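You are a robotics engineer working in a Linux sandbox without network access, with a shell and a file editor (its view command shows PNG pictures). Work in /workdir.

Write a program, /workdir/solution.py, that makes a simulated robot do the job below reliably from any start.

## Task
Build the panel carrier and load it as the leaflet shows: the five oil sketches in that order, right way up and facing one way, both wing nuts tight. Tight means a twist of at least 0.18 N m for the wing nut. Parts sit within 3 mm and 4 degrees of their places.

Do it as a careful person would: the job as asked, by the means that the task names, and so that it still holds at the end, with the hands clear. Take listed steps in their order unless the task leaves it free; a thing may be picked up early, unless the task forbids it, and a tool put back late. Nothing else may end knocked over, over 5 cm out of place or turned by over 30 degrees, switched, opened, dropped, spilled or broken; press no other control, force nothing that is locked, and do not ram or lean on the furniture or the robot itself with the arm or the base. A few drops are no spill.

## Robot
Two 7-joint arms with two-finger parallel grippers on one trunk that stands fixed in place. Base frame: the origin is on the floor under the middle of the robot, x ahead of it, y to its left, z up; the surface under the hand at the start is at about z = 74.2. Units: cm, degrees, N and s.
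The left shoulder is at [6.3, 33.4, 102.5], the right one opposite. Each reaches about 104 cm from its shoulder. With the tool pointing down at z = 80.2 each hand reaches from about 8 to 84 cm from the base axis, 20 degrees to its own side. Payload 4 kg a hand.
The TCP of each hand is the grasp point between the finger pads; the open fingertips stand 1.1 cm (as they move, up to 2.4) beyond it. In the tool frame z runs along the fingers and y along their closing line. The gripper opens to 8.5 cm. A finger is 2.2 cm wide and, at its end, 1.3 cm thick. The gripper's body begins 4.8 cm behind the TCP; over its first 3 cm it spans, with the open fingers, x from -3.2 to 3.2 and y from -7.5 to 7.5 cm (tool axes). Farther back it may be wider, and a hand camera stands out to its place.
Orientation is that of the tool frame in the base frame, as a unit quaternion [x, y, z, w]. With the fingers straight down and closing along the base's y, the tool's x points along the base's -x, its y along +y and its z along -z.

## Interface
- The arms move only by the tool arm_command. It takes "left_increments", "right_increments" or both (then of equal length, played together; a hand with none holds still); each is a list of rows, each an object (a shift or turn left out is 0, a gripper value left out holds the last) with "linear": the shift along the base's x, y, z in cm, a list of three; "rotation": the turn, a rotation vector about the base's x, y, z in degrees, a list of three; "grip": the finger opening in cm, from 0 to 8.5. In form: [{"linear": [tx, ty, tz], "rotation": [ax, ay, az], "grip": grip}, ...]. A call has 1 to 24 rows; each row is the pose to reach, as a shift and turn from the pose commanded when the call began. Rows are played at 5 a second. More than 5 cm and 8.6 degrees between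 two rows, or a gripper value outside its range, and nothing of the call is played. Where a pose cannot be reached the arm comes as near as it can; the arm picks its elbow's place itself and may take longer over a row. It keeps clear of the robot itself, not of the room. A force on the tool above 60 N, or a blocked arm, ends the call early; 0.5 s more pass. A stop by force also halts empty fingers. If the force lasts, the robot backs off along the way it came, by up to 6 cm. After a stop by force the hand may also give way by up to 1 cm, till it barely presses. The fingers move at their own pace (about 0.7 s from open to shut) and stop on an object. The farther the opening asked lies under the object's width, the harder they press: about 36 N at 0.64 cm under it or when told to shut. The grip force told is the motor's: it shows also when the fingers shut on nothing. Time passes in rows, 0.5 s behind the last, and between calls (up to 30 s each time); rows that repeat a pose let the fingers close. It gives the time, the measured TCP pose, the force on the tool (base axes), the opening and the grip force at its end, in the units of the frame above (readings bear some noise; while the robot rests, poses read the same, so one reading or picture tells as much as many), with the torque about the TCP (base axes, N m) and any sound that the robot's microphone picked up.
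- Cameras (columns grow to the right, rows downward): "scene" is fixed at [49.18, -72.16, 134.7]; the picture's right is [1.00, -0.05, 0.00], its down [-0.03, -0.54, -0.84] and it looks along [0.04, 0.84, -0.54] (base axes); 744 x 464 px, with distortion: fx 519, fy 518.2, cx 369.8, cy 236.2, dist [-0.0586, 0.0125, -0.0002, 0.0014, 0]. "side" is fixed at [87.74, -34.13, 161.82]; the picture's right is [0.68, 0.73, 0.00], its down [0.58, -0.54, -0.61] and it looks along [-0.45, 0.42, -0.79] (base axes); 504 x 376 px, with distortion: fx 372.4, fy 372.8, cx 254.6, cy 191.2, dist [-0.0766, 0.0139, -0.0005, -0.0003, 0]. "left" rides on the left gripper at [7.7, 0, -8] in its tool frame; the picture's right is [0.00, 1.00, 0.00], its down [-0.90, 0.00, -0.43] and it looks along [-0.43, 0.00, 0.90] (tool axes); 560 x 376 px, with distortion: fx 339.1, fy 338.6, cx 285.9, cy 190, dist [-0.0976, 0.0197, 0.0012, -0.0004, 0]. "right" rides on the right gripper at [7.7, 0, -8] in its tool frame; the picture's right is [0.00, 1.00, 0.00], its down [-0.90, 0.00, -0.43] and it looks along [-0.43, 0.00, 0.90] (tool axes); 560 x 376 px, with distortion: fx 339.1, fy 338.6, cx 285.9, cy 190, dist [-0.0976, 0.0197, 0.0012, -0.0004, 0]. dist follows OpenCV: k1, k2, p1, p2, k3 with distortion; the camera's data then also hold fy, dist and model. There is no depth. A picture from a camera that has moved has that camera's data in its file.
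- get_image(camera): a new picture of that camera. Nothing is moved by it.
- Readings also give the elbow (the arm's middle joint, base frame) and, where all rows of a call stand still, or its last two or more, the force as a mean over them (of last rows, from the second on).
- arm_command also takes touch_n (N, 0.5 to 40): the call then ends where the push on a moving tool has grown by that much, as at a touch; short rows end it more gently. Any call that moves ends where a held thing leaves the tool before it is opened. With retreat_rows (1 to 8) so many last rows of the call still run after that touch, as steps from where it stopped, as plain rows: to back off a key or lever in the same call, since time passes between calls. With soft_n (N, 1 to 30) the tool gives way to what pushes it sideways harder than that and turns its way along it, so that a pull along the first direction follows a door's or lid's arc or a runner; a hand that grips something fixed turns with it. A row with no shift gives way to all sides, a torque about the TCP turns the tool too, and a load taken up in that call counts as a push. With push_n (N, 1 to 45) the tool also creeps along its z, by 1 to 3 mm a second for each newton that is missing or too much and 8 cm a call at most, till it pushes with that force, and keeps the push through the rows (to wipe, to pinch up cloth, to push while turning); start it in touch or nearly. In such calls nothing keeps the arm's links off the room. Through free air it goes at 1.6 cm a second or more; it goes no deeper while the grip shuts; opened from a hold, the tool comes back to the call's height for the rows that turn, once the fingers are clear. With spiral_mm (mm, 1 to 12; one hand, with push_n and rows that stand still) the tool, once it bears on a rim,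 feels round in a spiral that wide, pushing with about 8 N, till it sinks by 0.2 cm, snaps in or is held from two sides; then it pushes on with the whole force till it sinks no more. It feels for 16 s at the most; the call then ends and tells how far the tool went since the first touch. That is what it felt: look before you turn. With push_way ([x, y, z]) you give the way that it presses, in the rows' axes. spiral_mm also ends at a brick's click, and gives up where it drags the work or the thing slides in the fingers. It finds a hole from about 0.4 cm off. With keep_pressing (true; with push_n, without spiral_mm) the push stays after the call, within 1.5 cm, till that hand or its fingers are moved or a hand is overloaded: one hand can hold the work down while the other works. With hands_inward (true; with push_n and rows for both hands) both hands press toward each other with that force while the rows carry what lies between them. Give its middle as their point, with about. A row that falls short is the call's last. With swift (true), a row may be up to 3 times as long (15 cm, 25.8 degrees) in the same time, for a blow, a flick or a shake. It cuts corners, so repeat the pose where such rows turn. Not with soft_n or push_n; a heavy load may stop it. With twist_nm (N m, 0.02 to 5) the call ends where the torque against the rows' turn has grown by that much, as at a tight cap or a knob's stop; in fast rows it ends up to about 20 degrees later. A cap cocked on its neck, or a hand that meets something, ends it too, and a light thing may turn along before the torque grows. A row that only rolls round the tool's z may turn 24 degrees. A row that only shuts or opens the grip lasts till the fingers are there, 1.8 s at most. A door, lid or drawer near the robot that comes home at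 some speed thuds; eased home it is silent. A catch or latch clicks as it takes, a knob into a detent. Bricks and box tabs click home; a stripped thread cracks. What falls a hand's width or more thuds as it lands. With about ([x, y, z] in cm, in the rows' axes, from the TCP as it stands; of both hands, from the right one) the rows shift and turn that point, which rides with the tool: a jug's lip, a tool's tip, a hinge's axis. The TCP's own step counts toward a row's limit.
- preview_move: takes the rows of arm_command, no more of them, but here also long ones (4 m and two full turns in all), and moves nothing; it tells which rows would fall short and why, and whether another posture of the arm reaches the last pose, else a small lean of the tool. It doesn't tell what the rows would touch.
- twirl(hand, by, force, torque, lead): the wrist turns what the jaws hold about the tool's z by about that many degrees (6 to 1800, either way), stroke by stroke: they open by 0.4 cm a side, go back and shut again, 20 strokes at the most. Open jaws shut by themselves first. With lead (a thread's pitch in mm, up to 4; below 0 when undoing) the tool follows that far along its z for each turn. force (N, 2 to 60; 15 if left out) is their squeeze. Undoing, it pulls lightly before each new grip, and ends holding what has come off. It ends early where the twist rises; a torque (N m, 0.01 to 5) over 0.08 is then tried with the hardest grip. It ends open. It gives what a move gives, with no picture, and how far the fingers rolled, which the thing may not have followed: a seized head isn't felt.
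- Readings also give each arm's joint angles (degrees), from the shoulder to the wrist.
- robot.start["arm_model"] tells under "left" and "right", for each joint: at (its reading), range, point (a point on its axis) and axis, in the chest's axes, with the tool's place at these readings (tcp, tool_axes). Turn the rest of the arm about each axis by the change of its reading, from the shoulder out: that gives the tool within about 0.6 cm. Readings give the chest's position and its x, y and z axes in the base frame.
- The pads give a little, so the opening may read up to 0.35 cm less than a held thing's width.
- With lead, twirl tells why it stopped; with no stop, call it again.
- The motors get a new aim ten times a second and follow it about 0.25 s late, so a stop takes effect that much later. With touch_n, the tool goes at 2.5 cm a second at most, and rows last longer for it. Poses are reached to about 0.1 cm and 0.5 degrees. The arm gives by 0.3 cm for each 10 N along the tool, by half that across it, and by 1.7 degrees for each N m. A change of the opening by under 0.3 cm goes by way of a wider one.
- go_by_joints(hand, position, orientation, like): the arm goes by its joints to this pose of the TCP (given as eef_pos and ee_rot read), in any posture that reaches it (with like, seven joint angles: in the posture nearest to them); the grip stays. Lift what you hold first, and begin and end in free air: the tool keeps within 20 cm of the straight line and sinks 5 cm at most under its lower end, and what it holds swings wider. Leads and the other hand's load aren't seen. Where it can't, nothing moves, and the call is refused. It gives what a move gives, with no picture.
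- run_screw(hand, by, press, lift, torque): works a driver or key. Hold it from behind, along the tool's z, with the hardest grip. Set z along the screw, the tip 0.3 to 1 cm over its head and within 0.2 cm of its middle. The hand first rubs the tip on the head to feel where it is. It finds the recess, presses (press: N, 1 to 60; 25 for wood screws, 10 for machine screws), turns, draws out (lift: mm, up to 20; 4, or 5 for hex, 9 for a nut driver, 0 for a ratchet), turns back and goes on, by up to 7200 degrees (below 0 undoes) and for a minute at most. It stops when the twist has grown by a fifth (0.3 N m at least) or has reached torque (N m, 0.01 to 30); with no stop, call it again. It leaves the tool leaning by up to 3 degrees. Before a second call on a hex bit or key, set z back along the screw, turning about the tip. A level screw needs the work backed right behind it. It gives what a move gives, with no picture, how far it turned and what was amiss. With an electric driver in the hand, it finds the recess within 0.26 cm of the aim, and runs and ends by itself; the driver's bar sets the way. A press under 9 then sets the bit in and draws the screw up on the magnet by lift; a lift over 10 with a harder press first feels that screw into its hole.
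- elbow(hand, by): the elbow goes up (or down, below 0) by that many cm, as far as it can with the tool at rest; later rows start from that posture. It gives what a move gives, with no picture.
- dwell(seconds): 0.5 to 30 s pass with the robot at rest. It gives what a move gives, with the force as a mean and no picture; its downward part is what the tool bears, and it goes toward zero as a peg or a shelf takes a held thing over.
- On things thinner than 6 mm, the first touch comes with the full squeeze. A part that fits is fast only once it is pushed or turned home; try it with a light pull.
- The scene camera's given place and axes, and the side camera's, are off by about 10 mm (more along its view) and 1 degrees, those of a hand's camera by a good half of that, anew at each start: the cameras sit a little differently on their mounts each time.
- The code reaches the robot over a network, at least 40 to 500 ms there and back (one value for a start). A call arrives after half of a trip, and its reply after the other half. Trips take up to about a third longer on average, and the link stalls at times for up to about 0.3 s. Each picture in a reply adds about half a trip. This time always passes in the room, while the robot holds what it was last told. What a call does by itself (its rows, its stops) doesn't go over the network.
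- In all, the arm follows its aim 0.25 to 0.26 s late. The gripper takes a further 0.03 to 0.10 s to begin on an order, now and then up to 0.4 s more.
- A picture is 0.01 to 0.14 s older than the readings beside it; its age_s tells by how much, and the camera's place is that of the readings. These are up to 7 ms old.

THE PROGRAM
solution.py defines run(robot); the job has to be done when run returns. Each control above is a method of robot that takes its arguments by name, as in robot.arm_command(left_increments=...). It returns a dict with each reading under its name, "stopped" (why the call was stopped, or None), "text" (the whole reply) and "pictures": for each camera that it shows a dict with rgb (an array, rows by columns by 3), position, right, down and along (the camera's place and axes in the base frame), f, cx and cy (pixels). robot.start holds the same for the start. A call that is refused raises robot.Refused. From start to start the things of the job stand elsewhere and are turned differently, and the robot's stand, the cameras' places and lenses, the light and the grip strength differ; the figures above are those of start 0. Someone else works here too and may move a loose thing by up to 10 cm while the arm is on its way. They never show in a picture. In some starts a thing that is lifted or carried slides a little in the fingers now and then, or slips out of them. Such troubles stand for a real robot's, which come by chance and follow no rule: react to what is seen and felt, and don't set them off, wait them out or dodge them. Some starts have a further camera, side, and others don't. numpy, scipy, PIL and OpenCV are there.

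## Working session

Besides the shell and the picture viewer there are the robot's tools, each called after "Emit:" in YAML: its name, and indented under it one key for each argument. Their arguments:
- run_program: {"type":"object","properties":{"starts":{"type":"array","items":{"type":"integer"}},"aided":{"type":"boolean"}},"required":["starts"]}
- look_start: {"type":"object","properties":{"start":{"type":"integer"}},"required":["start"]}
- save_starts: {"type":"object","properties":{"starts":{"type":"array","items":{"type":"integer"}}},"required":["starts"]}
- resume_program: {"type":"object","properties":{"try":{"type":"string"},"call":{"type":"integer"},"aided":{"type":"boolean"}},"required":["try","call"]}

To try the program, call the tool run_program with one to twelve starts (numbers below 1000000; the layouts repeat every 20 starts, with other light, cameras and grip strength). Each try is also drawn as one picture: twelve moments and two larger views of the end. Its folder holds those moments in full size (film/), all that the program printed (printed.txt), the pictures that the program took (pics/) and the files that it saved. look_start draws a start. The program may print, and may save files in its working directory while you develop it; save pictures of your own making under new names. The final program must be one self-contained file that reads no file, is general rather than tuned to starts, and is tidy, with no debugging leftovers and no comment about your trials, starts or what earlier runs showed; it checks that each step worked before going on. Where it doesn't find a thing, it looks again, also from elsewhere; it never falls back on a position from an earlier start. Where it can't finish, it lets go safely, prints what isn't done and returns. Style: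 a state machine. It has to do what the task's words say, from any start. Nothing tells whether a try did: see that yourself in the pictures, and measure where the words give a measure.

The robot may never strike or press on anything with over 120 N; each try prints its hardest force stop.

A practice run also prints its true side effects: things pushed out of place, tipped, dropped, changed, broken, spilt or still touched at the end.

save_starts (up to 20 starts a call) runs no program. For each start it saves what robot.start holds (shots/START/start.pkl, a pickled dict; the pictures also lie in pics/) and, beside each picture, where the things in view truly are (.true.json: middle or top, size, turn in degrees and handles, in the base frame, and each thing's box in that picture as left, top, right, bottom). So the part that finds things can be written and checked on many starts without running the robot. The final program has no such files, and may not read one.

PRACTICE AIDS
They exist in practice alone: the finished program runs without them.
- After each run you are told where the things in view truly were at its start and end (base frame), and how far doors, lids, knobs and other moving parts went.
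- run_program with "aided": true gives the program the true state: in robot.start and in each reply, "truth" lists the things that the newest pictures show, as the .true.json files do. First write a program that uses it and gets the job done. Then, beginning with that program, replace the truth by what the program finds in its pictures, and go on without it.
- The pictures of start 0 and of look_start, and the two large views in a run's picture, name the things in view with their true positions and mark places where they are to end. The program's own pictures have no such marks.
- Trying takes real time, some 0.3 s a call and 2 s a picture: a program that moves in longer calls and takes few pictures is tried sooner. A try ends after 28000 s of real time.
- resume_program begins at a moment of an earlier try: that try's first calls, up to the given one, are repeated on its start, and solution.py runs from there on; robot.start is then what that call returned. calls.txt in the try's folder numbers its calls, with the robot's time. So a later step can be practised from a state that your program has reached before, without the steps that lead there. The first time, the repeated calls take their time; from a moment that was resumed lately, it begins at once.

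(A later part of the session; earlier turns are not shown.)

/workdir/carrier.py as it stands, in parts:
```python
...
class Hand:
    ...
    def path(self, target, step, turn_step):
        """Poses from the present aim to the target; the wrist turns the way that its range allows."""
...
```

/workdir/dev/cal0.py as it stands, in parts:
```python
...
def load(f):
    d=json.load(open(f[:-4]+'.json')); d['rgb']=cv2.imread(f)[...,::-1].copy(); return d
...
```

```bash
cd /workdir; ls; ls src dev; wc -l src/*; cat src/a_geometry.py src/b_parts.py
```

```text
__pycache__
carrier.py
dev
pics
runs
shots
solution.py
src
start0
view
dev:
build.sh
cal0.py
cal1.py
col.py
dims.py
dims1.py
m.py
meas0.py
mont.py
reach.py
sv0.pkl
sv1.pkl
sv10.pkl
sv11.pkl
sv12.pkl
sv14.pkl
sv15.pkl
sv16.pkl
sv17.pkl
sv19.pkl
sv2.pkl
sv3.pkl
sv4.pkl
sv6.pkl
sv8.pkl
truth.py

src:
a_geometry.py
b_parts.py
c_vision.py
d_hand.py
  153 src/a_geometry.py
   84 src/b_parts.py
  336 src/c_vision.py
  126 src/d_hand.py
  699 total
import itertools
import math

import cv2
import numpy as np
from scipy import fft
from scipy.optimize import least_squares
from scipy.spatial import ConvexHull, cKDTree
from scipy.spatial.transform import Rotation

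UP = np.array([0.0, 0.0, 1.0])


# ---------------------------------------------------------------- poses (4 x 4, cm, degrees)

def pose(position=(0, 0, 0), turn=(0, 0, 0)):
    """The pose with this position and this rotation vector."""
    matrix = np.eye(4)
    matrix[:3, :3] = Rotation.from_rotvec(np.array(turn, float), degrees=True).as_matrix()
    matrix[:3, 3] = position
    return matrix


def upright(position, yaw):
    return pose(position, (0, 0, yaw))


def inverse(matrix):
    return np.linalg.inv(matrix)


def apply(matrix, points):
    return np.asarray(points, float) @ matrix[:3, :3].T + matrix[:3, 3]


def turn_of(matrix):
    return Rotation.from_matrix(matrix[:3, :3]).as_rotvec(degrees=True)


def yaw_of(matrix):
    return math.degrees(math.atan2(matrix[1, 0], matrix[0, 0]))


def tilt_of(matrix):
    return math.degrees(math.acos(min(1.0, max(-1.0, matrix[2, 2]))))


def wrap(angle, period=360.0):
    return (angle + period / 2) % period - period / 2


def unit(vectors):
    vectors = np.asarray(vectors, float)
    return vectors / (np.linalg.norm(vectors, axis=-1, keepdims=True) + 1e-12)


def distance(a, b):
    """The level distance between two poses."""
    return float(np.linalg.norm(a[:2, 3] - b[:2, 3]))


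def from_axes(position, axes):
    left, _, right = np.linalg.svd(np.array(axes, float).T)
    matrix = pose(position)
    matrix[:3, :3] = left @ right
    return matrix


# ---------------------------------------------------------------- shapes

def box(x, y, z):
    return np.array(list(itertools.product(x, y, z)), float)


def ring(centre, u, v, count=20):
    angles = np.linspace(0, 2 * np.pi, count, endpoint=False)[:, None]
    return np.array(centre, float) + np.cos(angles) * u + np.sin(angles) * v


def cylinder(start, end, radius, end_radius=None):
    axis = unit(np.subtract(end, start))
    u = unit(np.cross(axis, (0.0, 1.0, 0.0) if abs(axis[1]) < 0.9 else UP))
    v = np.cross(axis, u)
    end_radius = end_radius or radius
    return np.vstack([ring(start, radius * u, radius * v), ring(end, end_radius * u, end_radius * v)])


class Solids:
    """A union of convex solids, each given by its corners."""

    def __init__(self, solids):
        self.solids = solids
        self.hulls = [ConvexHull(solid) for solid in solids]
        self.planes = [np.unique(np.round(hull.equations, 6), axis=0) for hull in self.hulls]
        self.corners = np.vstack(solids)
        self.low, self.high = self.corners.min(0), self.corners.max(0)

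    def clearance(self, points):
        """About how far each point lies outside."""
        return np.min([(points @ p[:, :3].T + p[:, 3]).max(1) for p in self.planes], axis=0)

    def hides(self, points, eye, grow=-0.01):
        """Which points lie behind the solids, seen from the eye."""
        hidden = np.zeros(len(points), bool)
        for planes in self.planes:
            at_point = points @ planes[:, :3].T + planes[:, 3] - grow
            slope = planes[:, :3] @ eye + planes[:, 3] - grow - at_point
            slope[np.abs(slope) < 1e-9] = 1e-9
            crossing = -at_point / slope
            enter = np.where(slope < 0, crossing, 0).max(1)
            leave = np.where(slope > 0, crossing, 1).min(1)
            hidden |= np.maximum(enter, 0) < np.minimum(leave, 1)
        return hidden


class Shape(Solids):
    """Solids with sample points on their edges and round the holes in their top."""

    def __init__(self, solids, holes=(), spacing=0.25):
        super().__init__(solids)
        self.holes = holes
        edges = [edge for hull in self.hulls for edge in self._edges(hull)]
        for centre, radius in holes:
            rim = ring(centre, (radius, 0, 0), (0, radius, 0))
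            edges += [(a, b, UP, UP) for a, b in zip(rim, np.roll(rim, 1, 0))]
        samples = []
        for a, b, first, second in edges:
            count = max(1, round(np.linalg.norm(b - a) / spacing))
            samples += [(a + (b - a) * (k + 0.5) / count, unit(b - a), first, second) for k in range(count)]
        points, tangents, first, second = np.array(samples).transpose(1, 0, 2)
        cosine = (first * second).sum(1)
        sharp = (cosine < 0.8) | (cosine > 0.9999)
        outside = points + 0.004 * (first + second)
        across = 0.02 * unit(first - second) * sharp[:, None]
        keep = np.minimum(self.clearance(outside + across), self.clearance(outside - across)) > 0
        self.points, self.tangents, self.sharp = points[keep], tangents[keep], sharp[keep]
        self.normals = np.stack([first[keep], second[keep]])

    @staticmethod
    def _edges(hull):
        for i, neighbours in enumerate(hull.neighbors):
            for j in neighbours[neighbours > i]:
                first, second = hull.equations[i, :3], hull.equations[j, :3]
                if first @ second < 0.9999:
                    a, b = hull.points[np.intersect1d(hull.simplices[i], hull.simplices[j])]
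                    yield a, b, first, second

    def outline(self, eye):
        """Which edge samples show as edges from the eye."""
        facing = ((eye - self.points) * self.normals).sum(2) > 0
        shown = np.where(self.sharp, facing.any(0), facing[0] != facing[1])
        shown[shown] = ~self.hides(self.points[shown], eye)
        return np.flatnonzero(shown)


# ---------------------------------------------------------------- the parts
# Each part's frame has its origin in the middle of its foot, x along its length and z up.

HOUSING_Z, DECK_Z = 1.2, 1.7
ROD_X, ROD_TOP = 8.62, 14.05
BOARD_TOP, BORE_Y, GROOVE_PITCH, GROOVE_FLOOR = 10.86, -0.4, 2.0, 0.6
SKETCH_TOP, SLOT_Z = 10.0, 0.6
BAR_TOP, GRIP_Z = 1.1, 4.33
HUB_TOP, NUT_TOP = 1.0, 2.26
LEAFLET_WIDTH, LEAFLET_DEPTH, LEAFLET_HEIGHT = 42.0, 18.6, 26.5


def base_shape():
    width = (-5.8, 5.8)
    solids = [box((-10.8, 10.8), width, (0, HOUSING_Z))]
    solids += [box(x, width, (HOUSING_Z, DECK_Z)) for x in ((-10.8, -9.48), (-6.95, 6.95), (9.48, 10.8))]
    solids += [cylinder((x, 0, HOUSING_Z), (x, 0, ROD_TOP), 0.29) for x in (-ROD_X, ROD_X)]
    return Shape(solids)


def board_shape():
    """The grooves are on the +y side."""
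    walls = [-5.6] + [k * GROOVE_PITCH + side * 0.28 for k in range(-2, 3) for side in (-1, 1)] + [5.6]
    solids = [box((-5.6, 5.6), (-1.2, GROOVE_FLOOR), (0, BOARD_TOP))]
    solids += [box(rib, (GROOVE_FLOOR, 1.2), (0, BOARD_TOP)) for rib in zip(walls[::2], walls[1::2])]
    return Shape(solids, [((0, BORE_Y, BOARD_TOP), 0.355)], spacing=0.2)


def handle_shape():
    solids = [box((-10.4, 10.4), (-1.5, 1.5), (0, BAR_TOP)), cylinder((-3.6, 0, GRIP_Z), (3.6, 0, GRIP_Z), 0.45)]
    solids += [cylinder((x, 0, BAR_TOP), (x, 0, GRIP_Z - 0.8), 0.45) for x in (-4.5, 4.5)]
    return Shape(solids, [((x, 0, BAR_TOP), 0.365) for x in (-ROD_X, ROD_X)], spacing=0.2)


def nut_shape():
    wings = [cylinder((x, -0.2, 1.58), (x, 0.2, 1.58), 0.66) for x in (-1.2, 1.2)]
    return Shape([cylinder((0, 0, 0), (0, 0, HUB_TOP), 0.85)] + wings, [((0, 0, HUB_TOP), 0.31)], spacing=0.1)


def leaflet_shape():
    """The origin is the middle of the lower edge; the sheet leans back toward +y."""
    side = [(0, 0), (LEAFLET_DEPTH, LEAFLET_HEIGHT), (LEAFLET_DEPTH, 0)]
    return Shape([np.array([(x, y, z) for x in (-LEAFLET_WIDTH / 2, LEAFLET_WIDTH / 2) for y, z in side])],
                 spacing=0.5)


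BASE, BOARD, HANDLE, NUT, LEAFLET = base_shape(), board_shape(), handle_shape(), nut_shape(), leaflet_shape()
SKETCH = Shape([box((-7.5, 7.5), (-0.2, 0.2), (0, SKETCH_TOP))])
STAND = Shape([box((-5.5, 5.5), (-13.5, 13.5), (0, 2.4))])


class Thing:
    """A part on the table, and where it was last seen."""

    def __init__(self, name, shape, place=None):
        self.name, self.shape, self.pose = name, shape, place


# ---------------------------------------------------------------- the gripper, in its tool frame

WRIST_BACK = 30.95


def fingertip(opening):
    """How far the fingertips stand beyond the TCP."""
    return 2.38 - 1.28 * (max(opening - 0.6, 0.0) / 7.9) ** 2


def fingers(opening):
    tip, half = fingertip(opening), opening / 2
    solids = []
    for side in (-1, 1):
        solids.append(box((-1.1, 1.1), (side * half, side * (half + 1.35)), (tip - 3.8, tip)))
        solids.append(box((-1.5, 1.5), (side * half, side * (half + 1.9)), (tip - 6, tip - 2.6)))
        solids.append(box((-1.9, 1.9), (0, side * min(7.5, half + 5.8)), (-8, tip - 5.0)))
    return solids


def hand_solids(opening):
    body = [box((-3.5, 3.5), (-6.5, 6.5), (-9, -4.8)), box((-6.5, 5), (-5, 5), (-30, -9)),
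            box((4.5, 11.5), (-2.5, 2.5), (-13, -6.3)), box((4, 9), (-5, 5), (-22, -15))]
    return fingers(opening) + body
```

```bash
cd /workdir; cat src/c_vision.py
```

```text
# ---------------------------------------------------------------- pictures

TABLE_COLOUR = np.array([108.0, 126.0, 108.0])
HUES = {'red': 3, 'yellow': 44, 'green': 128, 'blue': 214, 'purple': 272}


def told_pose(picture):
    return from_axes(picture['position'], [picture['right'], picture['down'], picture['along']])


class Eye:
    """A hand camera: its mount as told, the error of that mount, and its colour balance."""

    def __init__(self, mount):
        self.mount, self.error, self.gain = mount, np.zeros(6), np.ones(3)


class View:
    """One picture of a hand camera."""

    def __init__(self, picture, eye, opening):
        self.eye = eye
        self.rgb = np.asarray(picture['rgb'])[..., :3].astype(np.uint8)
        self.size = np.array(self.rgb.shape[1::-1])
        self.focus = np.array([picture['f'], picture.get('fy', picture['f'])], float)
        self.centre = np.array([picture['cx'], picture['cy']], float)
        self.distortion = np.array(picture.get('dist', np.zeros(5)), float)
        self.told = told_pose(picture)
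        self.tool = self.told @ inverse(eye.mount)
        self.fingers = Solids(fingers(opening))

    def camera(self, error=None):
        error = self.eye.error if error is None else error
        return self.told @ pose(error[:3], error[3:6])

    def project(self, points):
        camera = self.camera()
        local = (points - camera[:3, 3]) @ camera[:3, :3]
        x, y = np.moveaxis(local[..., :2] / np.maximum(local[..., 2:], 1e-3), -1, 0)
        k1, k2, p1, p2, k3 = self.distortion
        r2 = np.minimum(x * x + y * y, 2.0)
        radial = 1 + r2 * (k1 + r2 * (k2 + r2 * k3))
        bent = [x * radial + 2 * p1 * x * y + p2 * (r2 + 2 * x * x), y * radial + p1 * (r2 + 2 * y * y) + 2 * p2 * x * y]
        return np.stack(bent, -1) * self.focus + self.centre

    def inside(self, pixels, margin=0):
        return ((pixels >= margin) & (pixels <= self.size - 1 - margin)).all(-1)

    def unblocked(self, points, others=()):
        """Which points lie in the picture, with neither the fingers nor another thing in front."""
        eye = self.camera()[:3, 3]
        free = self.inside(self.project(points), 4)
        for solids, place, grow in [(self.fingers, self.tool, 0.12)] + [(t.shape, t.pose, 0.06) for t in others]:
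            back = inverse(place)
            free[free] = ~solids.hides(apply(back, points[free]), apply(back, eye), grow)
        return free

    def finger_mask(self):
        mask = np.zeros(self.rgb.shape[:2], np.uint8)
        for solid in self.fingers.solids:
            pixels = np.clip(self.project(apply(self.tool, solid)), -3000, 3000)
            cv2.fillConvexPoly(mask, cv2.convexHull(pixels.astype(np.int32)), 1)
        return cv2.dilate(mask, np.ones((9, 9), np.uint8)) > 0

    def table_mask(self):
        hue, saturation, value = cv2.split(cv2.cvtColor(cv2.GaussianBlur(self.rgb, (0, 0), 1.5), cv2.COLOR_RGB2HSV))
        green = ((hue > 33) & (hue < 97) & (saturation > 15) & (saturation < 110) & (value > 40) & (value < 205))
        green = cv2.morphologyEx((green & ~self.finger_mask()).astype(np.uint8), cv2.MORPH_OPEN, np.ones((5, 5)))
        green = cv2.morphologyEx(green, cv2.MORPH_CLOSE, np.ones((9, 9)))
        return cv2.erode(green, np.ones((9, 9)), borderValue=0)

    def balanced(self, blur=0.6):
        return cv2.GaussianBlur(self.rgb.astype(np.float32), (0, 0), blur) * self.eye.gain.astype(np.float32)

    def cue(self, name):
        """A picture that is bright where a thing of that stuff or colour shows."""
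        rgb = self.balanced()
        if name == 'wood':
            return np.clip((rgb[..., 0] - 110) / 100, 0, 1)
        if name == 'paper':
            return np.clip((rgb.min(2) - 115) / 40, 0, 1)
        return paint(rgb, name)


def paint(rgb, colour):
    """How much each pixel looks like that paint, from 0 to 1."""
    hue, saturation, value = cv2.split(cv2.cvtColor(rgb.astype(np.float32) / 255, cv2.COLOR_RGB2HSV))
    width, least = {'red': (10, 0.3), 'yellow': (12, 0.45), 'green': (35, 0.22)}.get(colour, (24, 0.2))
    likeness = np.clip(1.5 - np.abs(wrap(hue - HUES[colour])) / width, 0, 1)
    return likeness * np.clip((saturation - least) / 0.15, 0, 1) * np.clip((value - 0.1) / 0.1, 0, 1)


def sample(image, pixels, method=cv2.INTER_LINEAR):
    return cv2.remap(image, pixels.astype(np.float32), None, method)


class Plan:
    """A level grid over the table, onto which pictures are laid."""

    def __init__(self, low, high, step):
        self.low, self.step = np.array(low, float), step
        self.xy = np.stack(np.meshgrid(*(np.arange(a, b, step) for a, b in zip(low, high)), indexing='ij'), -1)

    def point(self, index):
        return self.low + self.step * np.asarray(index)

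    def pixels(self, view, z):
        return view.project(np.dstack([self.xy, np.full(self.xy.shape[:2], z)]))


# ---------------------------------------------------------------- calibrating a hand camera on the table's grain

def table_grain(view, plan, z):
    pixels = plan.pixels(view, z)
    mask = sample(view.table_mask(), pixels, cv2.INTER_NEAREST).astype(np.float32)
    grey = sample(np.log(view.rgb.astype(np.float32).mean(2) + 10), pixels, cv2.INTER_CUBIC) * mask
    fine, coarse = (cv2.GaussianBlur(grey, (0, 0), s) / (cv2.GaussianBlur(mask, (0, 0), s) + 1e-6) for s in (1, 4))
    return (fine - coarse) * mask, mask


def match_grain(first, second, reach, half=16, cell=32):
    """Pairs of grid indices where two laid-out pictures show the same patch of table."""
    shared = cv2.erode(first[1] * second[1], np.ones((2 * half + 1,) * 2), borderValue=0)
    detail = cv2.cornerMinEigenVal(first[0], half) * shared
    border = half + reach
    spots = []
    for row, column in itertools.product(*(range(border, n - border - cell, cell) for n in detail.shape)):
        _, best, _, (u, v) = cv2.minMaxLoc(detail[row:row + cell, column:column + cell])
        if best > 0:
            spots.append((best, row + v, column + u))
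    pairs = []
    for _, row, column in sorted(spots, reverse=True)[:40]:
        score = cv2.matchTemplate(second[0][row - border:row + border + 1, column - border:column + border + 1],
                                  first[0][row - half:row + half + 1, column - half:column + half + 1],
                                  cv2.TM_CCOEFF_NORMED)
        _, best, _, (u, v) = cv2.minMaxLoc(score)
        if best < 0.65 or min(u, v) == 0 or max(u, v) == 2 * reach:
            continue
        near = score[v - 1:v + 2, u - 1:u + 2].astype(float)
        slope = np.array([near[2, 1] - near[0, 1], near[1, 2] - near[1, 0]]) / 2
        mixed = (near[2, 2] + near[0, 0] - near[0, 2] - near[2, 0]) / 4
        bend = np.array([[near[2, 1] + near[0, 1] - 2 * best, mixed], [mixed, near[1, 2] + near[1, 0] - 2 * best]])
        if np.linalg.det(bend) > 1e-6:
            shift = np.array([v, u]) - reach - np.linalg.solve(bend, slope)
            pairs.append(((row, column), (row + shift[0], column + shift[1])))
    return pairs


def calibrate(eye, views, table_z):
    """Sets the eye's mount error so that all views agree on the table.

    Returns the table's height and the median disagreement, or None where too little table shows.
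    """
    table = np.vstack([view.rgb[view.table_mask() > 0] for view in views])
    if len(table) < 20000:
        return None
    eye.gain = TABLE_COLOUR / np.median(table, 0)
    plan = Plan((18, -60), (85, 60), 0.125)
    prior = np.array([1, 1, 1, 1, 1, 1, 2.0])
    start = np.r_[np.zeros(6), table_z]
    for reach in (22, 4):
        grains = [table_grain(view, plan, table_z) for view in views]
        matches = [(i, j, *plan.point(pair)) for i, j in itertools.combinations(range(len(views)), 2)
                   for pair in match_grain(grains[i], grains[j], reach)]
        if len(matches) < 100:
            return None
        which = np.array([match[:2] for match in matches])
        points = np.dstack([np.array([match[2:] for match in matches]), np.full(which.shape, table_z)])
        cameras = np.array([view.camera() for view in views])[which]
        rays = np.einsum('mkji,mkj->mki', cameras[..., :3, :3], points - cameras[..., :3, 3])

        def disagreement(values):
            moved = np.array([view.camera(values) for view in views])[which]
            ways = np.einsum('mkij,mkj->mki', moved[..., :3, :3], rays)
            hits = moved[..., :2, 3] + ways[..., :2] * ((values[6] - moved[..., 2, 3]) / ways[..., 2])[..., None]
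            return np.r_[(hits[:, 0] - hits[:, 1]).ravel(), 0.02 * (values - start) / prior]

        values = np.r_[eye.error, table_z]
        for scale in (0.3, 0.04):
            values = least_squares(disagreement, values, loss='cauchy', f_scale=scale).x
        eye.error, table_z = values[:6], float(values[6])
    return table_z, float(np.median(np.abs(disagreement(values))))


# ---------------------------------------------------------------- finding things from above

def footprint(shape, level, margin):
    """The template of a shape's plan at a level: a function giving (inside, counts) for points of its frame."""
    def template(xy):
        points = np.c_[xy, np.full(len(xy), level)]
        inside = shape.clearance(points) < 0
        for centre, radius in shape.holes:
            inside &= np.linalg.norm(xy - centre[:2], axis=1) > radius
        return inside, (np.abs(xy) < shape.high[:2] + margin).all(1)
    return template


def lower_edge(xy):
    """The template of the leaflet: paper behind its lower edge, and none before or beside it."""
    half = LEAFLET_WIDTH / 2
    x, y = np.abs(xy[:, 0]), xy[:, 1]
    return (y > 0) & (x < half), (y > -2.5) & (y < 1.5) & (x < half + 3)


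def candidates(views, cue, z, template, radius, period=360, count=6, region=((15, -68), (92, 62)), step=0.2):
    """Upright poses at height z where the template best fits the cue, as (score, pose), best first."""
    plan = Plan(*region, step)
    total, weight = 0, 1e-6
    for view in views:
        pixels = plan.pixels(view, z)
        seen = sample((~view.finger_mask()).astype(np.float32), pixels)
        total, weight = total + seen * sample(view.cue(cue), pixels), weight + seen
    image = (total / weight).astype(np.float32)
    half = int(radius / step)
    size = [fft.next_fast_len(n + half, real=True) for n in image.shape]
    spectrum, squares = fft.rfft2(image, size), fft.rfft2(image * image, size)
    offsets = np.stack(np.meshgrid(*[np.arange(-half, half + 1) * step] * 2, indexing='ij'), -1)

    def correlate(source, kernel):
        full = fft.irfft2(source * kernel, size)
        return full[half:half + image.shape[0], half:half + image.shape[1]]

    best, best_yaw = np.zeros(image.shape), np.zeros(image.shape)
    for yaw in np.linspace(0, period, int(math.radians(period) * radius / (2 * step)) + 1, endpoint=False):
        local = offsets.reshape(-1, 2) @ upright((0, 0, 0), yaw)[:2, :2]
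        inside, counts = (a.reshape(offsets.shape[:2])[::-1, ::-1].astype(np.float32) for a in template(local))
        area = counts.sum()
        wanted = (inside - (inside * counts).sum() / area) * counts
        window = fft.rfft2(counts / area, size)
        variance = np.maximum(correlate(squares, window) - correlate(spectrum, window) ** 2, 0)
        score = correlate(spectrum, fft.rfft2(wanted, size)) / np.sqrt((wanted ** 2).sum() * area * (variance + 0.01))
        best_yaw[score > best] = yaw
        best = np.maximum(best, score)
    found = []
    for _ in range(count):
        index = np.unravel_index(best.argmax(), best.shape)
        found.append((float(best[index]), upright((*plan.point(index), z), best_yaw[index])))
        best[np.linalg.norm(plan.xy - plan.point(index), axis=2) < max(1.5, radius / 4)] = 0
    return found


# ---------------------------------------------------------------- fitting a shape's edges to pictures

def edge_samples(parts, place, view, others):
    """The visible edge samples of some parts (things posed relative to place): points and tangents."""
    eye = apply(inverse(place), view.camera()[:3, 3])
    placed = [Thing(part.name, part.shape, place @ part.pose) for part in parts]
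    points, tangents = [], []
    for part, there in zip(parts, placed):
        index = part.shape.outline(apply(inverse(part.pose), eye))
        blockers = [thing for thing in placed if thing is not there] + list(others)
        index = index[view.unblocked(apply(there.pose, part.shape.points[index]), blockers)]
        points.append(apply(part.pose, part.shape.points[index]))
        tangents.append(part.shape.tangents[index] @ part.pose[:3, :3].T)
    return np.vstack(points), np.vstack(tangents)


def edge_directions(view, place, points, tangents):
    pixels = view.project(apply(place, points))
    along = unit(view.project(apply(place, points + 0.01 * tangents)) - pixels)
    return pixels, along, along[:, ::-1] * (-1, 1)


def uncrowded(pixels, along, across):
    """Leaves out samples beside which another edge runs so close that the two would blur into one."""
    keep = np.ones(len(pixels), bool)
    i, j = cKDTree(pixels).query_pairs(4.0, output_type='ndarray').T
    gap = np.abs(((pixels[i] - pixels[j]) * across[i]).sum(1))
    crowded = (gap > 0.8) & (gap < 3.0) & (np.abs((along[i] * along[j]).sum(1)) > 0.9)
    keep[i[crowded]] = keep[j[crowded]] = False
    return keep


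def trace_edges(image, pixels, along, across, reach):
    """For each sample, the offset of the clearest edge within reach, and how clear it is (0 to 1)."""
    steps = np.arange(-reach - 1, reach + 1.01, 0.5)
    line = pixels[:, None] + steps[None, :, None] * across[:, None]
    profile = sum(sample(image, line + k * along[:, None], cv2.INTER_CUBIC) for k in (-1, 0, 1)) / 3
    slope = np.linalg.norm(profile[:, 2:] - profile[:, :-2], axis=2)
    before, here, after = slope[:, :-2], slope[:, 1:-1], slope[:, 2:]
    steps = steps[2:-2]
    merit = np.sqrt(here) * ((here >= before) & (here >= after)) / (1 + (steps / reach) ** 2)
    pick = np.arange(len(pixels)), merit.argmax(1)
    before, here, after = before[pick], here[pick], after[pick]
    offset = steps[pick[1]] + 0.25 * (before - after) / np.minimum(before + after - 2 * here, -1e-6)
    return np.clip(offset, -reach, reach), np.clip((here - 6) / 24, 0, 1) * (merit[pick] > 0)


class Fit:
    """A fitted pose, the share of its visible edges that the pictures bear out, and their number."""

    def __init__(self, place, support, count):
        self.pose, self.support, self.count = place, support, count


def fit_edges(parts, guess, views, freedom, others=(), reaches=(6, 4, 3, 2, 2), pivot=(0, 0, 0)):
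    """Fits the parts' edges to the views. freedom: how far the guess may be off, along and about its axes."""
    def moved(values):
        return guess @ pose(np.add(pivot, values[:3]), values[3:]) @ pose(np.negative(pivot))

    images = [view.balanced() for view in views]
    stiffness = np.diag(1 / np.square(freedom))
    values, support, count = np.zeros(6), 0.0, 0
    for reach in reaches:
        place = moved(values)
        nudged = [moved(values + 0.01 * axis) for axis in np.eye(6)]
        slopes, offsets, clarity = [], [], []
        for view, image in zip(views, images):
            points, tangents = edge_samples(parts, place, view, others)
            if len(points) < 5:
                continue
            pixels, along, across = edge_directions(view, place, points, tangents)
            keep = uncrowded(pixels, along, across)
            if keep.any():
                points, pixels, along, across = points[keep], pixels[keep], along[keep], across[keep]
                offset, clear = trace_edges(image, pixels, along, across, reach)
                slopes.append(np.stack([((view.project(apply(n, points)) - pixels) * across).sum(1) / 0.01
                                        for n in nudged], 1))
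                offsets.append(offset)
                clarity.append(clear)
        if not slopes:
            return Fit(guess, 0.0, 0)
        slopes, offsets, clarity = np.vstack(slopes), np.concatenate(offsets), np.concatenate(clarity)
        change = np.zeros(6)
        for scale in np.geomspace(reach, max(0.5, reach / 4), 8):
            weighted = slopes * (clarity / (1 + ((offsets - slopes @ change) / scale) ** 2))[:, None]
            change = np.linalg.solve(weighted.T @ slopes + stiffness, weighted.T @ offsets - stiffness @ values)
        values = values + change
        support, count = float(np.mean((np.abs(offsets - slopes @ change) < 1) * clarity)), len(offsets)
    return Fit(moved(values), support, count)


def alone(shape):
    return [Thing('', shape, np.eye(4))]
```

```bash
cd /workdir; cat src/d_hand.py; cat solution.py; cat dev/build.sh dev/cal1.py dev/truth.py dev/m.py
```

```text
# ---------------------------------------------------------------- moving a hand

DOWN = pose(turn=(0, 180, 0))
ROWS_PER_CALL = 20
EASY_REACH, FULL_REACH, LEAST_REACH = 69.0, 73.0, 27.0


def pointing_down(position, yaw, pitch=0.0):
    """A tool pose with the fingers down. At yaw 0 the camera is on the -x side; pitch -25 aims it straight down."""
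    return upright(position, yaw) @ pose(turn=(0, -pitch, 0)) @ DOWN


def lean_and_yaw(tool):
    """Splits a tool's orientation into a yaw about the vertical and the lean (a rotation vector) that follows it."""
    axis = np.cross(-UP, tool[:3, 2])
    lean = unit(axis) * math.degrees(math.atan2(np.linalg.norm(axis), -tool[2, 2]))
    return lean, yaw_of(pose(turn=-lean) @ tool @ DOWN)


class Hand:
    """One arm with its gripper and camera."""

    def __init__(self, robot, name):
        self.robot, self.name = robot, name
        self.side = 1 if name == 'left' else -1
        start = robot.start
        model = start['arm_model'][name]
        chest = from_axes(start['chest position'], start['chest axes'])
        self.shoulder = apply(chest, model['point'][1])
        self.roll_sign = -np.sign(np.dot(model['axis'][6], model['tool_axes'][2]))
        self.reading = start
        self.aim = self.tool
        exact = from_axes(self.aim[:3, 3], np.array(model['tool_axes']) @ chest[:3, :3].T)
        self.eye = Eye(inverse(exact) @ told_pose(start['pictures'][name]))

    @property
    def tool(self):
        matrix = pose(self.reading[self.name + '_eef_pos'])
        matrix[:3, :3] = Rotation.from_quat(self.reading[self.name + '_ee_rot']).as_matrix()
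        return matrix

    @property
    def opening(self):
        return self.reading[self.name + '_width']

    @property
    def force(self):
        return np.array(self.reading.get(self.name + '_mean force') or self.reading[self.name + '_ft_force'])

    def stretch(self, tool):
        """The distance from the shoulder to the wrist at a tool pose."""
        return float(np.linalg.norm(apply(tool, (0, 0, -WRIST_BACK)) - self.shoulder))

    def bearing(self, position):
        return math.degrees(math.atan2(position[1] - self.shoulder[1], position[0] - self.shoulder[0]))

    def twist(self, tool):
        """The tool's yaw from the arm's bearing, 0 to 360: the wrist's range ends near both of these."""
        return (lean_and_yaw(tool)[1] - self.bearing(tool[:3, 3])) % 360

    def within_reach(self, tool):
        """The pose, leaned outward as far as the arm needs to reach it easily."""
        axis = unit(np.cross(tool[:3, 3] - self.shoulder, UP))
        for lean in range(0, 61):
            leaned = pose(tool[:3, 3], lean * axis) @ pose(-tool[:3, 3]) @ tool
            if self.stretch(leaned) <= EASY_REACH:
                break
        return leaned

    def path(self, target, step, turn_step):
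        """Poses from the present aim to the target; the wrist turns the way that its range allows."""
        roll = self.reading[self.name + '_joint angles'][6]
        about = 180 + self.roll_sign * roll
        twist = about + wrap(self.twist(self.aim) - about)
        here, there = self.aim[:3, 3], target[:3, 3]
        (lean, yaw), (new_lean, new_yaw) = lean_and_yaw(self.aim), lean_and_yaw(target)
        turn = wrap(new_yaw - yaw)
        if abs(turn) > 12 or distance(self.aim, target) > 5:
            turn = self.twist(target) + self.bearing(there) - twist - self.bearing(here)
        count = max(1, math.ceil(np.linalg.norm(there - here) / step),
                    math.ceil(math.hypot(turn, np.linalg.norm(new_lean - lean)) / turn_step))
        return [pose(here + share * (there - here), lean + share * (new_lean - lean))
                @ pointing_down((0, 0, 0), yaw + share * turn) for share in np.arange(1, count + 1) / count]

    def play(self, poses, grip=None, **options):
        """One call through these poses. Returns why it was stopped, or None."""
        rows = [{'linear': (p[:3, 3] - self.aim[:3, 3]).tolist(), 'rotation': turn_of(p @ inverse(self.aim)).tolist()}
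                for p in poses]
        if grip is not None:
            for row in rows:
                row['grip'] = float(grip)
        self.reading = self.robot.arm_command(**{self.name + '_increments': rows}, **options)
        stopped = self.reading['stopped']
        miss = inverse(poses[-1]) @ self.tool
        if not stopped and (np.linalg.norm(miss[:3, 3]) > 0.8 or np.linalg.norm(turn_of(miss)) > 3):
            stopped = 'fell short'
        self.aim = self.tool if stopped else poses[-1]
        return stopped

    def move(self, target, grip=None, step=3.5, turn_step=8.0, rest=1, **options):
        """Goes straight to a pose. Returns why it was stopped, or None."""
        poses = self.path(target, step, turn_step)
        calls = math.ceil(len(poses) / ROWS_PER_CALL)
        for k in range(calls):
            part = poses[k * len(poses) // calls:(k + 1) * len(poses) // calls]
            stopped = self.play(part + part[-1:] * (rest if k == calls - 1 else 0), grip, **options)
            if stopped:
                return stopped
        return None

    def shift(self, by, **options):
        return self.move(pose(by) @ self.aim, **options)

    def set_grip(self, opening):
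        return self.play([self.aim] * 2, opening)

    def view(self):
        picture = self.robot.get_image(camera=self.name)['pictures'][self.name]
        return View(picture, self.eye, self.opening)

    def viewpoint(self, target, yaw, pitch, span):
        """The tool pose from which the camera has the target a little above the picture's middle, at that distance."""
        camera = pointing_down((0, 0, 0), yaw, pitch) @ self.eye.mount
        return pointing_down(np.asarray(target) - apply(camera, span * unit((0, -0.1, 1))), yaw, pitch)
import sys, pickle
sys.path.insert(0,'/workdir')
from carrier import *
np.set_printoptions(precision=3,suppress=True,linewidth=200)
SURVEY=[((54,14),40,-3,47),((44,30),100,-25,44),((46,14),140,5,32),((50,16),180,-25,45),((44,26),220,0,32),((46,6),260,-25,44),((52,24),320,-10,36)]
def run(robot):
    H={n:Hand(robot,n) for n in ('left','right')}
    out={}
    def park(h):
        p=np.array([32,h.side*55,110.]); return h.move(pointing_down(p,h.bearing(p)+np.clip(h.twist(h.aim),90,270)),rest=0)
    for n,h in []: print(n,h.eye.mount[:3,3],turn_of(h.eye.mount),h.roll_sign,h.twist(h.aim),robot.start[n+'_joint angles'][6])
    for n in ('right','left'):
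        h=H[n]; 
        if n=='right':
            o=H['left']; p=np.array([32,55,110.]); r=o.reading['left_joint angles'][6]*o.roll_sign
            (o.move(pointing_down(p,o.bearing(p)+(270 if r>0 else 90)),rest=0))
        seq=[((t[0],t[1]*h.side),180+h.side*(tw-180),p,s) for t,tw,p,s in SURVEY]
        seq.sort(key=lambda q:-q[1]*np.sign(h.reading[n+'_joint angles'][6]*h.roll_sign))
        out[n]=[]
        for t,tw,p,s in seq:
            t=np.r_[t,74.2]; T=h.within_reach(h.viewpoint(t,h.bearing(t)+tw,p,s))
            st=h.move(T,rest=2)
            st and print(n,st)
            out[n].append(h.view()); out[n][-1].read=h.tool
        if n=='right':
            t=np.array([76,0,85.]); T=h.within_reach(h.viewpoint(t,h.bearing(t)+180,-45,42)); st=h.move(T,rest=2)
            st and print(n,st); out['leaf']=h.view()
            park(h)
    pickle.dump(out,open('survey.pkl','wb'))
cd /workdir; cat src/[a-z]_*.py > carrier.py
import sys, pickle, glob, time
sys.path.insert(0,'/workdir')
from carrier import *
np.set_printoptions(precision=3,suppress=True,linewidth=200)
for f in sorted(glob.glob('/workdir/runs/00[56]_start*/survey.pkl')):
    S=pickle.load(open(f,'rb')); i=int(f.split('start')[1].split('/')[0])
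    for n in ('left','right'):
        V=S[n]; t=time.time(); r=calibrate(V[0].eye,V,74.2)
        m=np.array([inverse(v.read)@v.told for v in V]) if hasattr(V[0],'read') else np.zeros((1,4,4))+np.eye(4)
        print(i,n,np.array(r),V[0].eye.error,V[0].eye.gain,m[:,:3,3].mean(0),m[:,:3,3].std(0),turn_of(m.mean(0)),round(time.time()-t))
    pickle.dump(S,open(f'/workdir/dev/sv{i}.pkl','wb'))
import json, glob
def truth(i):
    out=[]
    for f in sorted(glob.glob(f'/workdir/shots/{i}/pics/*.true.json')):
        for t in json.load(open(f))['things']:
            if not any(o['name']==t['name'] and o['centre']==t['centre'] for o in out): out.append(t)
    return out
if __name__=='__main__':
    for i in range(20):
        T=sorted(truth(i),key=lambda t:t['name'])
        sh={'carrier base':'BASE','carrying handle':'H','grooved end board':'E','wing nut':'N','slotted drying stand':'ST'}
        print(i,' '.join(f"{sh.get(t['name'],t['name'][:3])}({t['centre'][0]:.0f},{t['centre'][1]:.0f},{t['yaw']:.0f})" for t in T if 'sketch' not in t['name']), '|', [ (t['name'][0],t['yaw']) for t in sorted([t for t in T if 'sketch' in t['name']],key=lambda t:t['centre'][0])], {t['foot_top_z'][0] for t in T})
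    print({(t['name'],tuple(t['size'])) for i in range(20) for t in truth(i)})
import sys, cv2, numpy as np, os
# usage: m.py out cols scale rot files...
out,cols,sc,rot=sys.argv[1],int(sys.argv[2]),float(sys.argv[3]),int(sys.argv[4])
ims=[]
for f in sys.argv[5:]:
    im=cv2.imread(f)
    if rot: im=im[::-1,::-1].copy()
    im=cv2.resize(im,None,fx=sc,fy=sc,interpolation=cv2.INTER_CUBIC if sc>1 else cv2.INTER_AREA)
    cv2.putText(im,os.path.basename(f)[:-4],(3,14),0,0.5,(0,255,255),1)
    ims.append(im)
H=max(i.shape[0] for i in ims);W=max(i.shape[1] for i in ims)
rows=(len(ims)+cols-1)//cols
M=np.zeros((H*rows,W*cols,3),np.uint8)
for k,i in enumerate(ims): M[k//cols*H:k//cols*H+i.shape[0],k%cols*W:k%cols*W+i.shape[1]]=i
cv2.imwrite('/workdir/view/'+out+'.png',M)
```

View /workdir/start0/pics/000_scene.png

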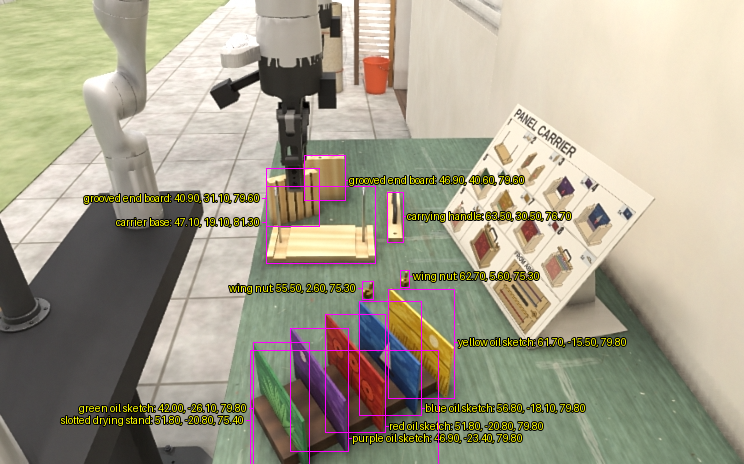

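```bash
cd /workdir; python -c "
import sys; sys.path.insert(0,'dev')
import pickle, cv2, numpy as np
from carrier import *
S=pickle.load(open('dev/sv10.pkl','rb'))
V=S['left']+S['right']+[S['leaf']]
ims=[cv2.resize(v.rgb[::-1,::-1,::-1].copy(),None,fx=.6,fy=.6,interpolation=cv2.INTER_AREA) for v in V]
ims+= [ims[0]*0]
M=np.vstack([np.hstack(ims[k*4:k*4+4]) for k in range(4)])
cv2.imwrite('view/a.png',M)
"; python dev/truth.py | head -22; cat shots/0/pics/*scene*.true.json | head -c 1500
```

```text
0 BASE(47,19,-2) H(64,30,-95) E(41,31,117) E(47,41,-90) ST(52,-21,-62) N(63,6,-112) N(56,3,57) | [('g', -62.0), ('p', -62.0), ('r', -62.0), ('b', -62.0), ('y', -62.0)] {74.8, 74.2}
1 BASE(45,-1,-64) H(52,32,-90) E(36,27,64) E(37,36,-109) lea(82,1,-79) ST(50,-24,-99) N(62,14,-51) N(62,-13,-37) | [('g', -99.0), ('p', -99.0), ('r', -99.0), ('b', -99.0), ('y', -99.0)] {74.8, 74.2}
2 BASE(39,-10,-3) H(48,27,52) E(31,5,117) E(31,16,-86) lea(74,6,-88) ST(43,-31,-74) N(54,12,-4) N(59,2,-65) | [('g', -74.0), ('p', -74.0), ('r', -74.0), ('b', -74.0), ('y', -74.0)] {74.8, 74.2}
3 BASE(41,-0,135) H(49,34,-5) E(50,19,82) E(36,23,-102) lea(80,3,-79) ST(46,-35,-60) N(59,-7,158) N(51,-15,176) | [('g', -60.0), ('p', -60.0), ('r', -60.0), ('b', -60.0), ('y', -60.0)] {74.8, 74.2}
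4 BASE(45,4,180) H(64,32,-91) E(46,23,63) E(50,38,-69) lea(85,2,-91) ST(52,-26,-94) N(58,16,-58) N(61,-10,-42) | [('g', -94.0), ('p', -94.0), ('r', -94.0), ('b', -94.0), ('y', -94.0)] {74.8, 74.2}
5 BASE(37,2,-61) H(61,23,-89) E(31,25,89) E(46,24,-97) lea(76,14,-90) ST(53,-23,-91) N(56,4,153) N(56,-0,154) | [('g', -91.0), ('p', -91.0), ('r', -91.0), ('b', -91.0), ('y', -91.0)] {74.8, 74.2}
6 BASE(33,-14,-96) H(60,4,-96) E(34,12,92) E(38,22,-84) lea(76,-7,-92) ST(40,-38,-70) N(48,-10,124) N(53,-20,-76) | [('g', -70.0), ('p', -70.0), ('r', -70.0), ('b', -70.0), ('y', -70.0)] {74.8, 74.2}
7 BASE(43,-4,48) H(55,28,-88) E(44,18,52) E(36,32,-76) lea(81,-3,-80) ST(44,-31,-77) N(61,12,67) N(64,4,-116) | [('g', -77.0), ('p', -77.0), ('r', -77.0), ('b', -77.0), ('y', -77.0)] {74.8, 74.2}
8 BASE(48,-10,-87) H(59,8,89) E(44,11,88) E(45,26,-71) ST(52,-30,-78) N(64,-0,-137) N(61,-11,117) | [('g', -78.0), ('p', -78.0), ('r', -78.0), ('b', -78.0), ('y', -78.0)] {74.8, 74.2}
9 BASE(45,-3,-85) H(67,17,92) E(53,23,83) E(41,32,-101) ST(52,-29,-91) N(58,5,-108) N(60,-2,50) | [('g', -91.0), ('p', -91.0), ('r', -91.0), ('b', -91.0), ('y', -91.0)] {74.8, 74.2}
10 BASE(48,-17,-42) H(62,23,-75) E(44,0,116) E(46,14,-82) lea(81,-2,-83) ST(52,-41,-93) N(60,0,-39) N(64,-22,131) | [('g', -93.0), ('p', -93.0), ('r', -93.0), ('b', -93.0), ('y', -93.0)] {74.8, 74.2}
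11 BASE(51,-9,-66) H(50,31,11) E(55,17,80) E(47,23,-92) ST(56,-31,-90) N(71,3,-7) N(65,-6,-63) | [('g', -90.0), ('p', -90.0), ('r', -90.0), ('b', -90.0), ('y', -90.0)] {74.8, 74.2}
12 BASE(32,-5,-178) H(43,15,-92) E(30,11,66) E(27,26,-62) lea(68,14,-99) ST(45,-35,-74) N(50,5,134) N(34,-18,82) | [('g', -74.0), ('p', -74.0), ('r', -74.0), ('b', -74.0), ('y', -74.0)] {74.8, 74.2}
13 BASE(36,5,-167) H(47,38,98) E(40,19,92) E(34,43,-67) lea(75,8,-85) ST(44,-19,-110) N(52,1,26) N(58,1,143) | [('g', -110.0), ('p', -110.0), ('r', -110.0), ('b', -110.0), ('y', -110.0)] {74.8, 74.2}
14 BASE(32,-2,91) H(51,18,94) E(26,14,93) E(42,14,-112) lea(70,-7,-103) ST(36,-30,-81) N(45,3,-65) N(52,-2,-169) | [('g', -81.0), ('p', -81.0), ('r', -81.0), ('b', -81.0), ('y', -81.0)] {74.8, 74.2}
15 BASE(46,-4,88) H(68,12,90) E(43,11,82) E(54,20,-68) ST(60,-36,-106) N(68,-21,-147) N(58,-23,-118) | [('g', -106.0), ('p', -106.0), ('r', -106.0), ('b', -106.0), ('y', -106.0)] {74.8, 74.2}
16 BASE(49,3,-45) H(53,40,-11) E(43,21,90) E(57,23,-53) lea(82,3,-92) ST(52,-29,-64) N(65,-0,-56) N(66,-9,18) | [('g', -64.0), ('p', -64.0), ('r', -64.0), ('b', -64.0), ('y', -64.0)] {74.8, 74.2}
17 BASE(53,-4,-64) H(67,26,108) E(50,18,102) E(51,27,-100) ST(66,-32,-73) N(70,10,-41) N(73,-8,103) | [('g', -73.0), ('p', -73.0), ('r', -73.0), ('b', -73.0), ('y', -73.0)] {74.8, 74.2}
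18 BASE(47,9,-85) H(65,29,96) E(45,29,87) E(49,36,-72) lea(85,13,-96) ST(54,-18,-76) N(60,6,9) N(67,-2,81) | [('g', -76.0), ('p', -76.0), ('r', -76.0), ('b', -76.0), ('y', -76.0)] {74.8, 74.2}
19 BASE(44,-13,-4) H(46,4,148) E(44,16,80) E(46,28,-65) lea(79,-5,-92) ST(48,-35,-113) N(64,-0,1) N(59,-21,-24) | [('g', -113.0), ('p', -113.0), ('r', -113.0), ('b', -113.0), ('y', -113.0)] {74.8, 74.2}
{('yellow oil sketch', (15.0, 0.4, 10.0)), ('red oil sketch', (15.0, 0.4, 10.0)), ('purple oil sketch', (15.0, 0.4, 10.0)), ('carrier base', (21.6, 11.6, 14.1)), ('blue oil sketch', (15.0, 0.4, 10.0)), ('slotted drying stand', (11.0, 27.0, 2.4)), ('green oil sketch', (15.0, 0.4, 10.0)), ('wing nut', (3.7, 1.7, 2.3)), ('leaflet', (42.0, 19.3, 26.5)), ('carrying handle', (20.8, 3.0, 5.1)), ('grooved end board', (2.4, 11.2, 10.9))}
{"time_s": 0.0, "things": [{"name": "carrier base", "centre": [47.1, 19.1, 81.3], "size": [21.6, 11.6, 14.1], "yaw": -2.0, "tilt": 0, "foot_top_z": [74.2, 88.3], "box": [266, 186, 375, 263]}, {"name": "grooved end board", "centre": [40.9, 31.1, 79.6], "size": [2.4, 11.2, 10.9], "yaw": 117.0, "tilt": 0, "foot_top_z": [74.2, 85.1], "box": [266, 168, 319, 226]}, {"name": "grooved end board", "centre": [46.9, 40.6, 79.6], "size": [2.4, 11.2, 10.9], "yaw": -90.0, "tilt": 0, "foot_top_z": [74.2, 85.1], "box": [304, 155, 345, 200]}, {"name": "purple oil sketch", "centre": [46.9, -23.4, 79.8], "size": [15.0, 0.4, 10.0], "yaw": -62.0, "tilt": 0, "foot_top_z": [74.8, 84.8], "box": [290, 328, 348, 451]}, {"name": "blue oil sketch", "centre": [56.8, -18.1, 79.8], "size": [15.0, 0.4, 10.0], "yaw": -62.0, "tilt": 0, "foot_top_z": [74.8, 84.8], "box": [359, 301, 421, 415]}, {"name": "green oil sketch", "centre": [42.0, -26.1, 79.8], "size": [15.0, 0.4, 10.0], "yaw": -62.0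, "tilt": 0, "foot_top_z": [74.8, 84.8], "box": [253, 342, 309, 472]}, {"name": "yellow oil sketch", "centre": [61.7, -15.5, 79.8], "size": [15.0, 0.4, 10.0], "yaw": -62.0, "tilt": 0, "foot_top_z": [74.8, 84.8], "box": [388, 289, 454, 398]}, {"name": "red oil sketch", "centre": [51.8, -20.8, 79.8], "size": [15.0, 0.4, 10.0], "yaw": -62.0, "tilt": 0, "foot_top_z": [74.8, 84.8], "box": [325, 314, 385, 432]}, {"name": "carrying handle", "centre": [63.5, 30.5, 76.7], "size": [20.8, 3.0, 5.1], "yaw": -95.0, "tilt": 0, "foot_top_
```

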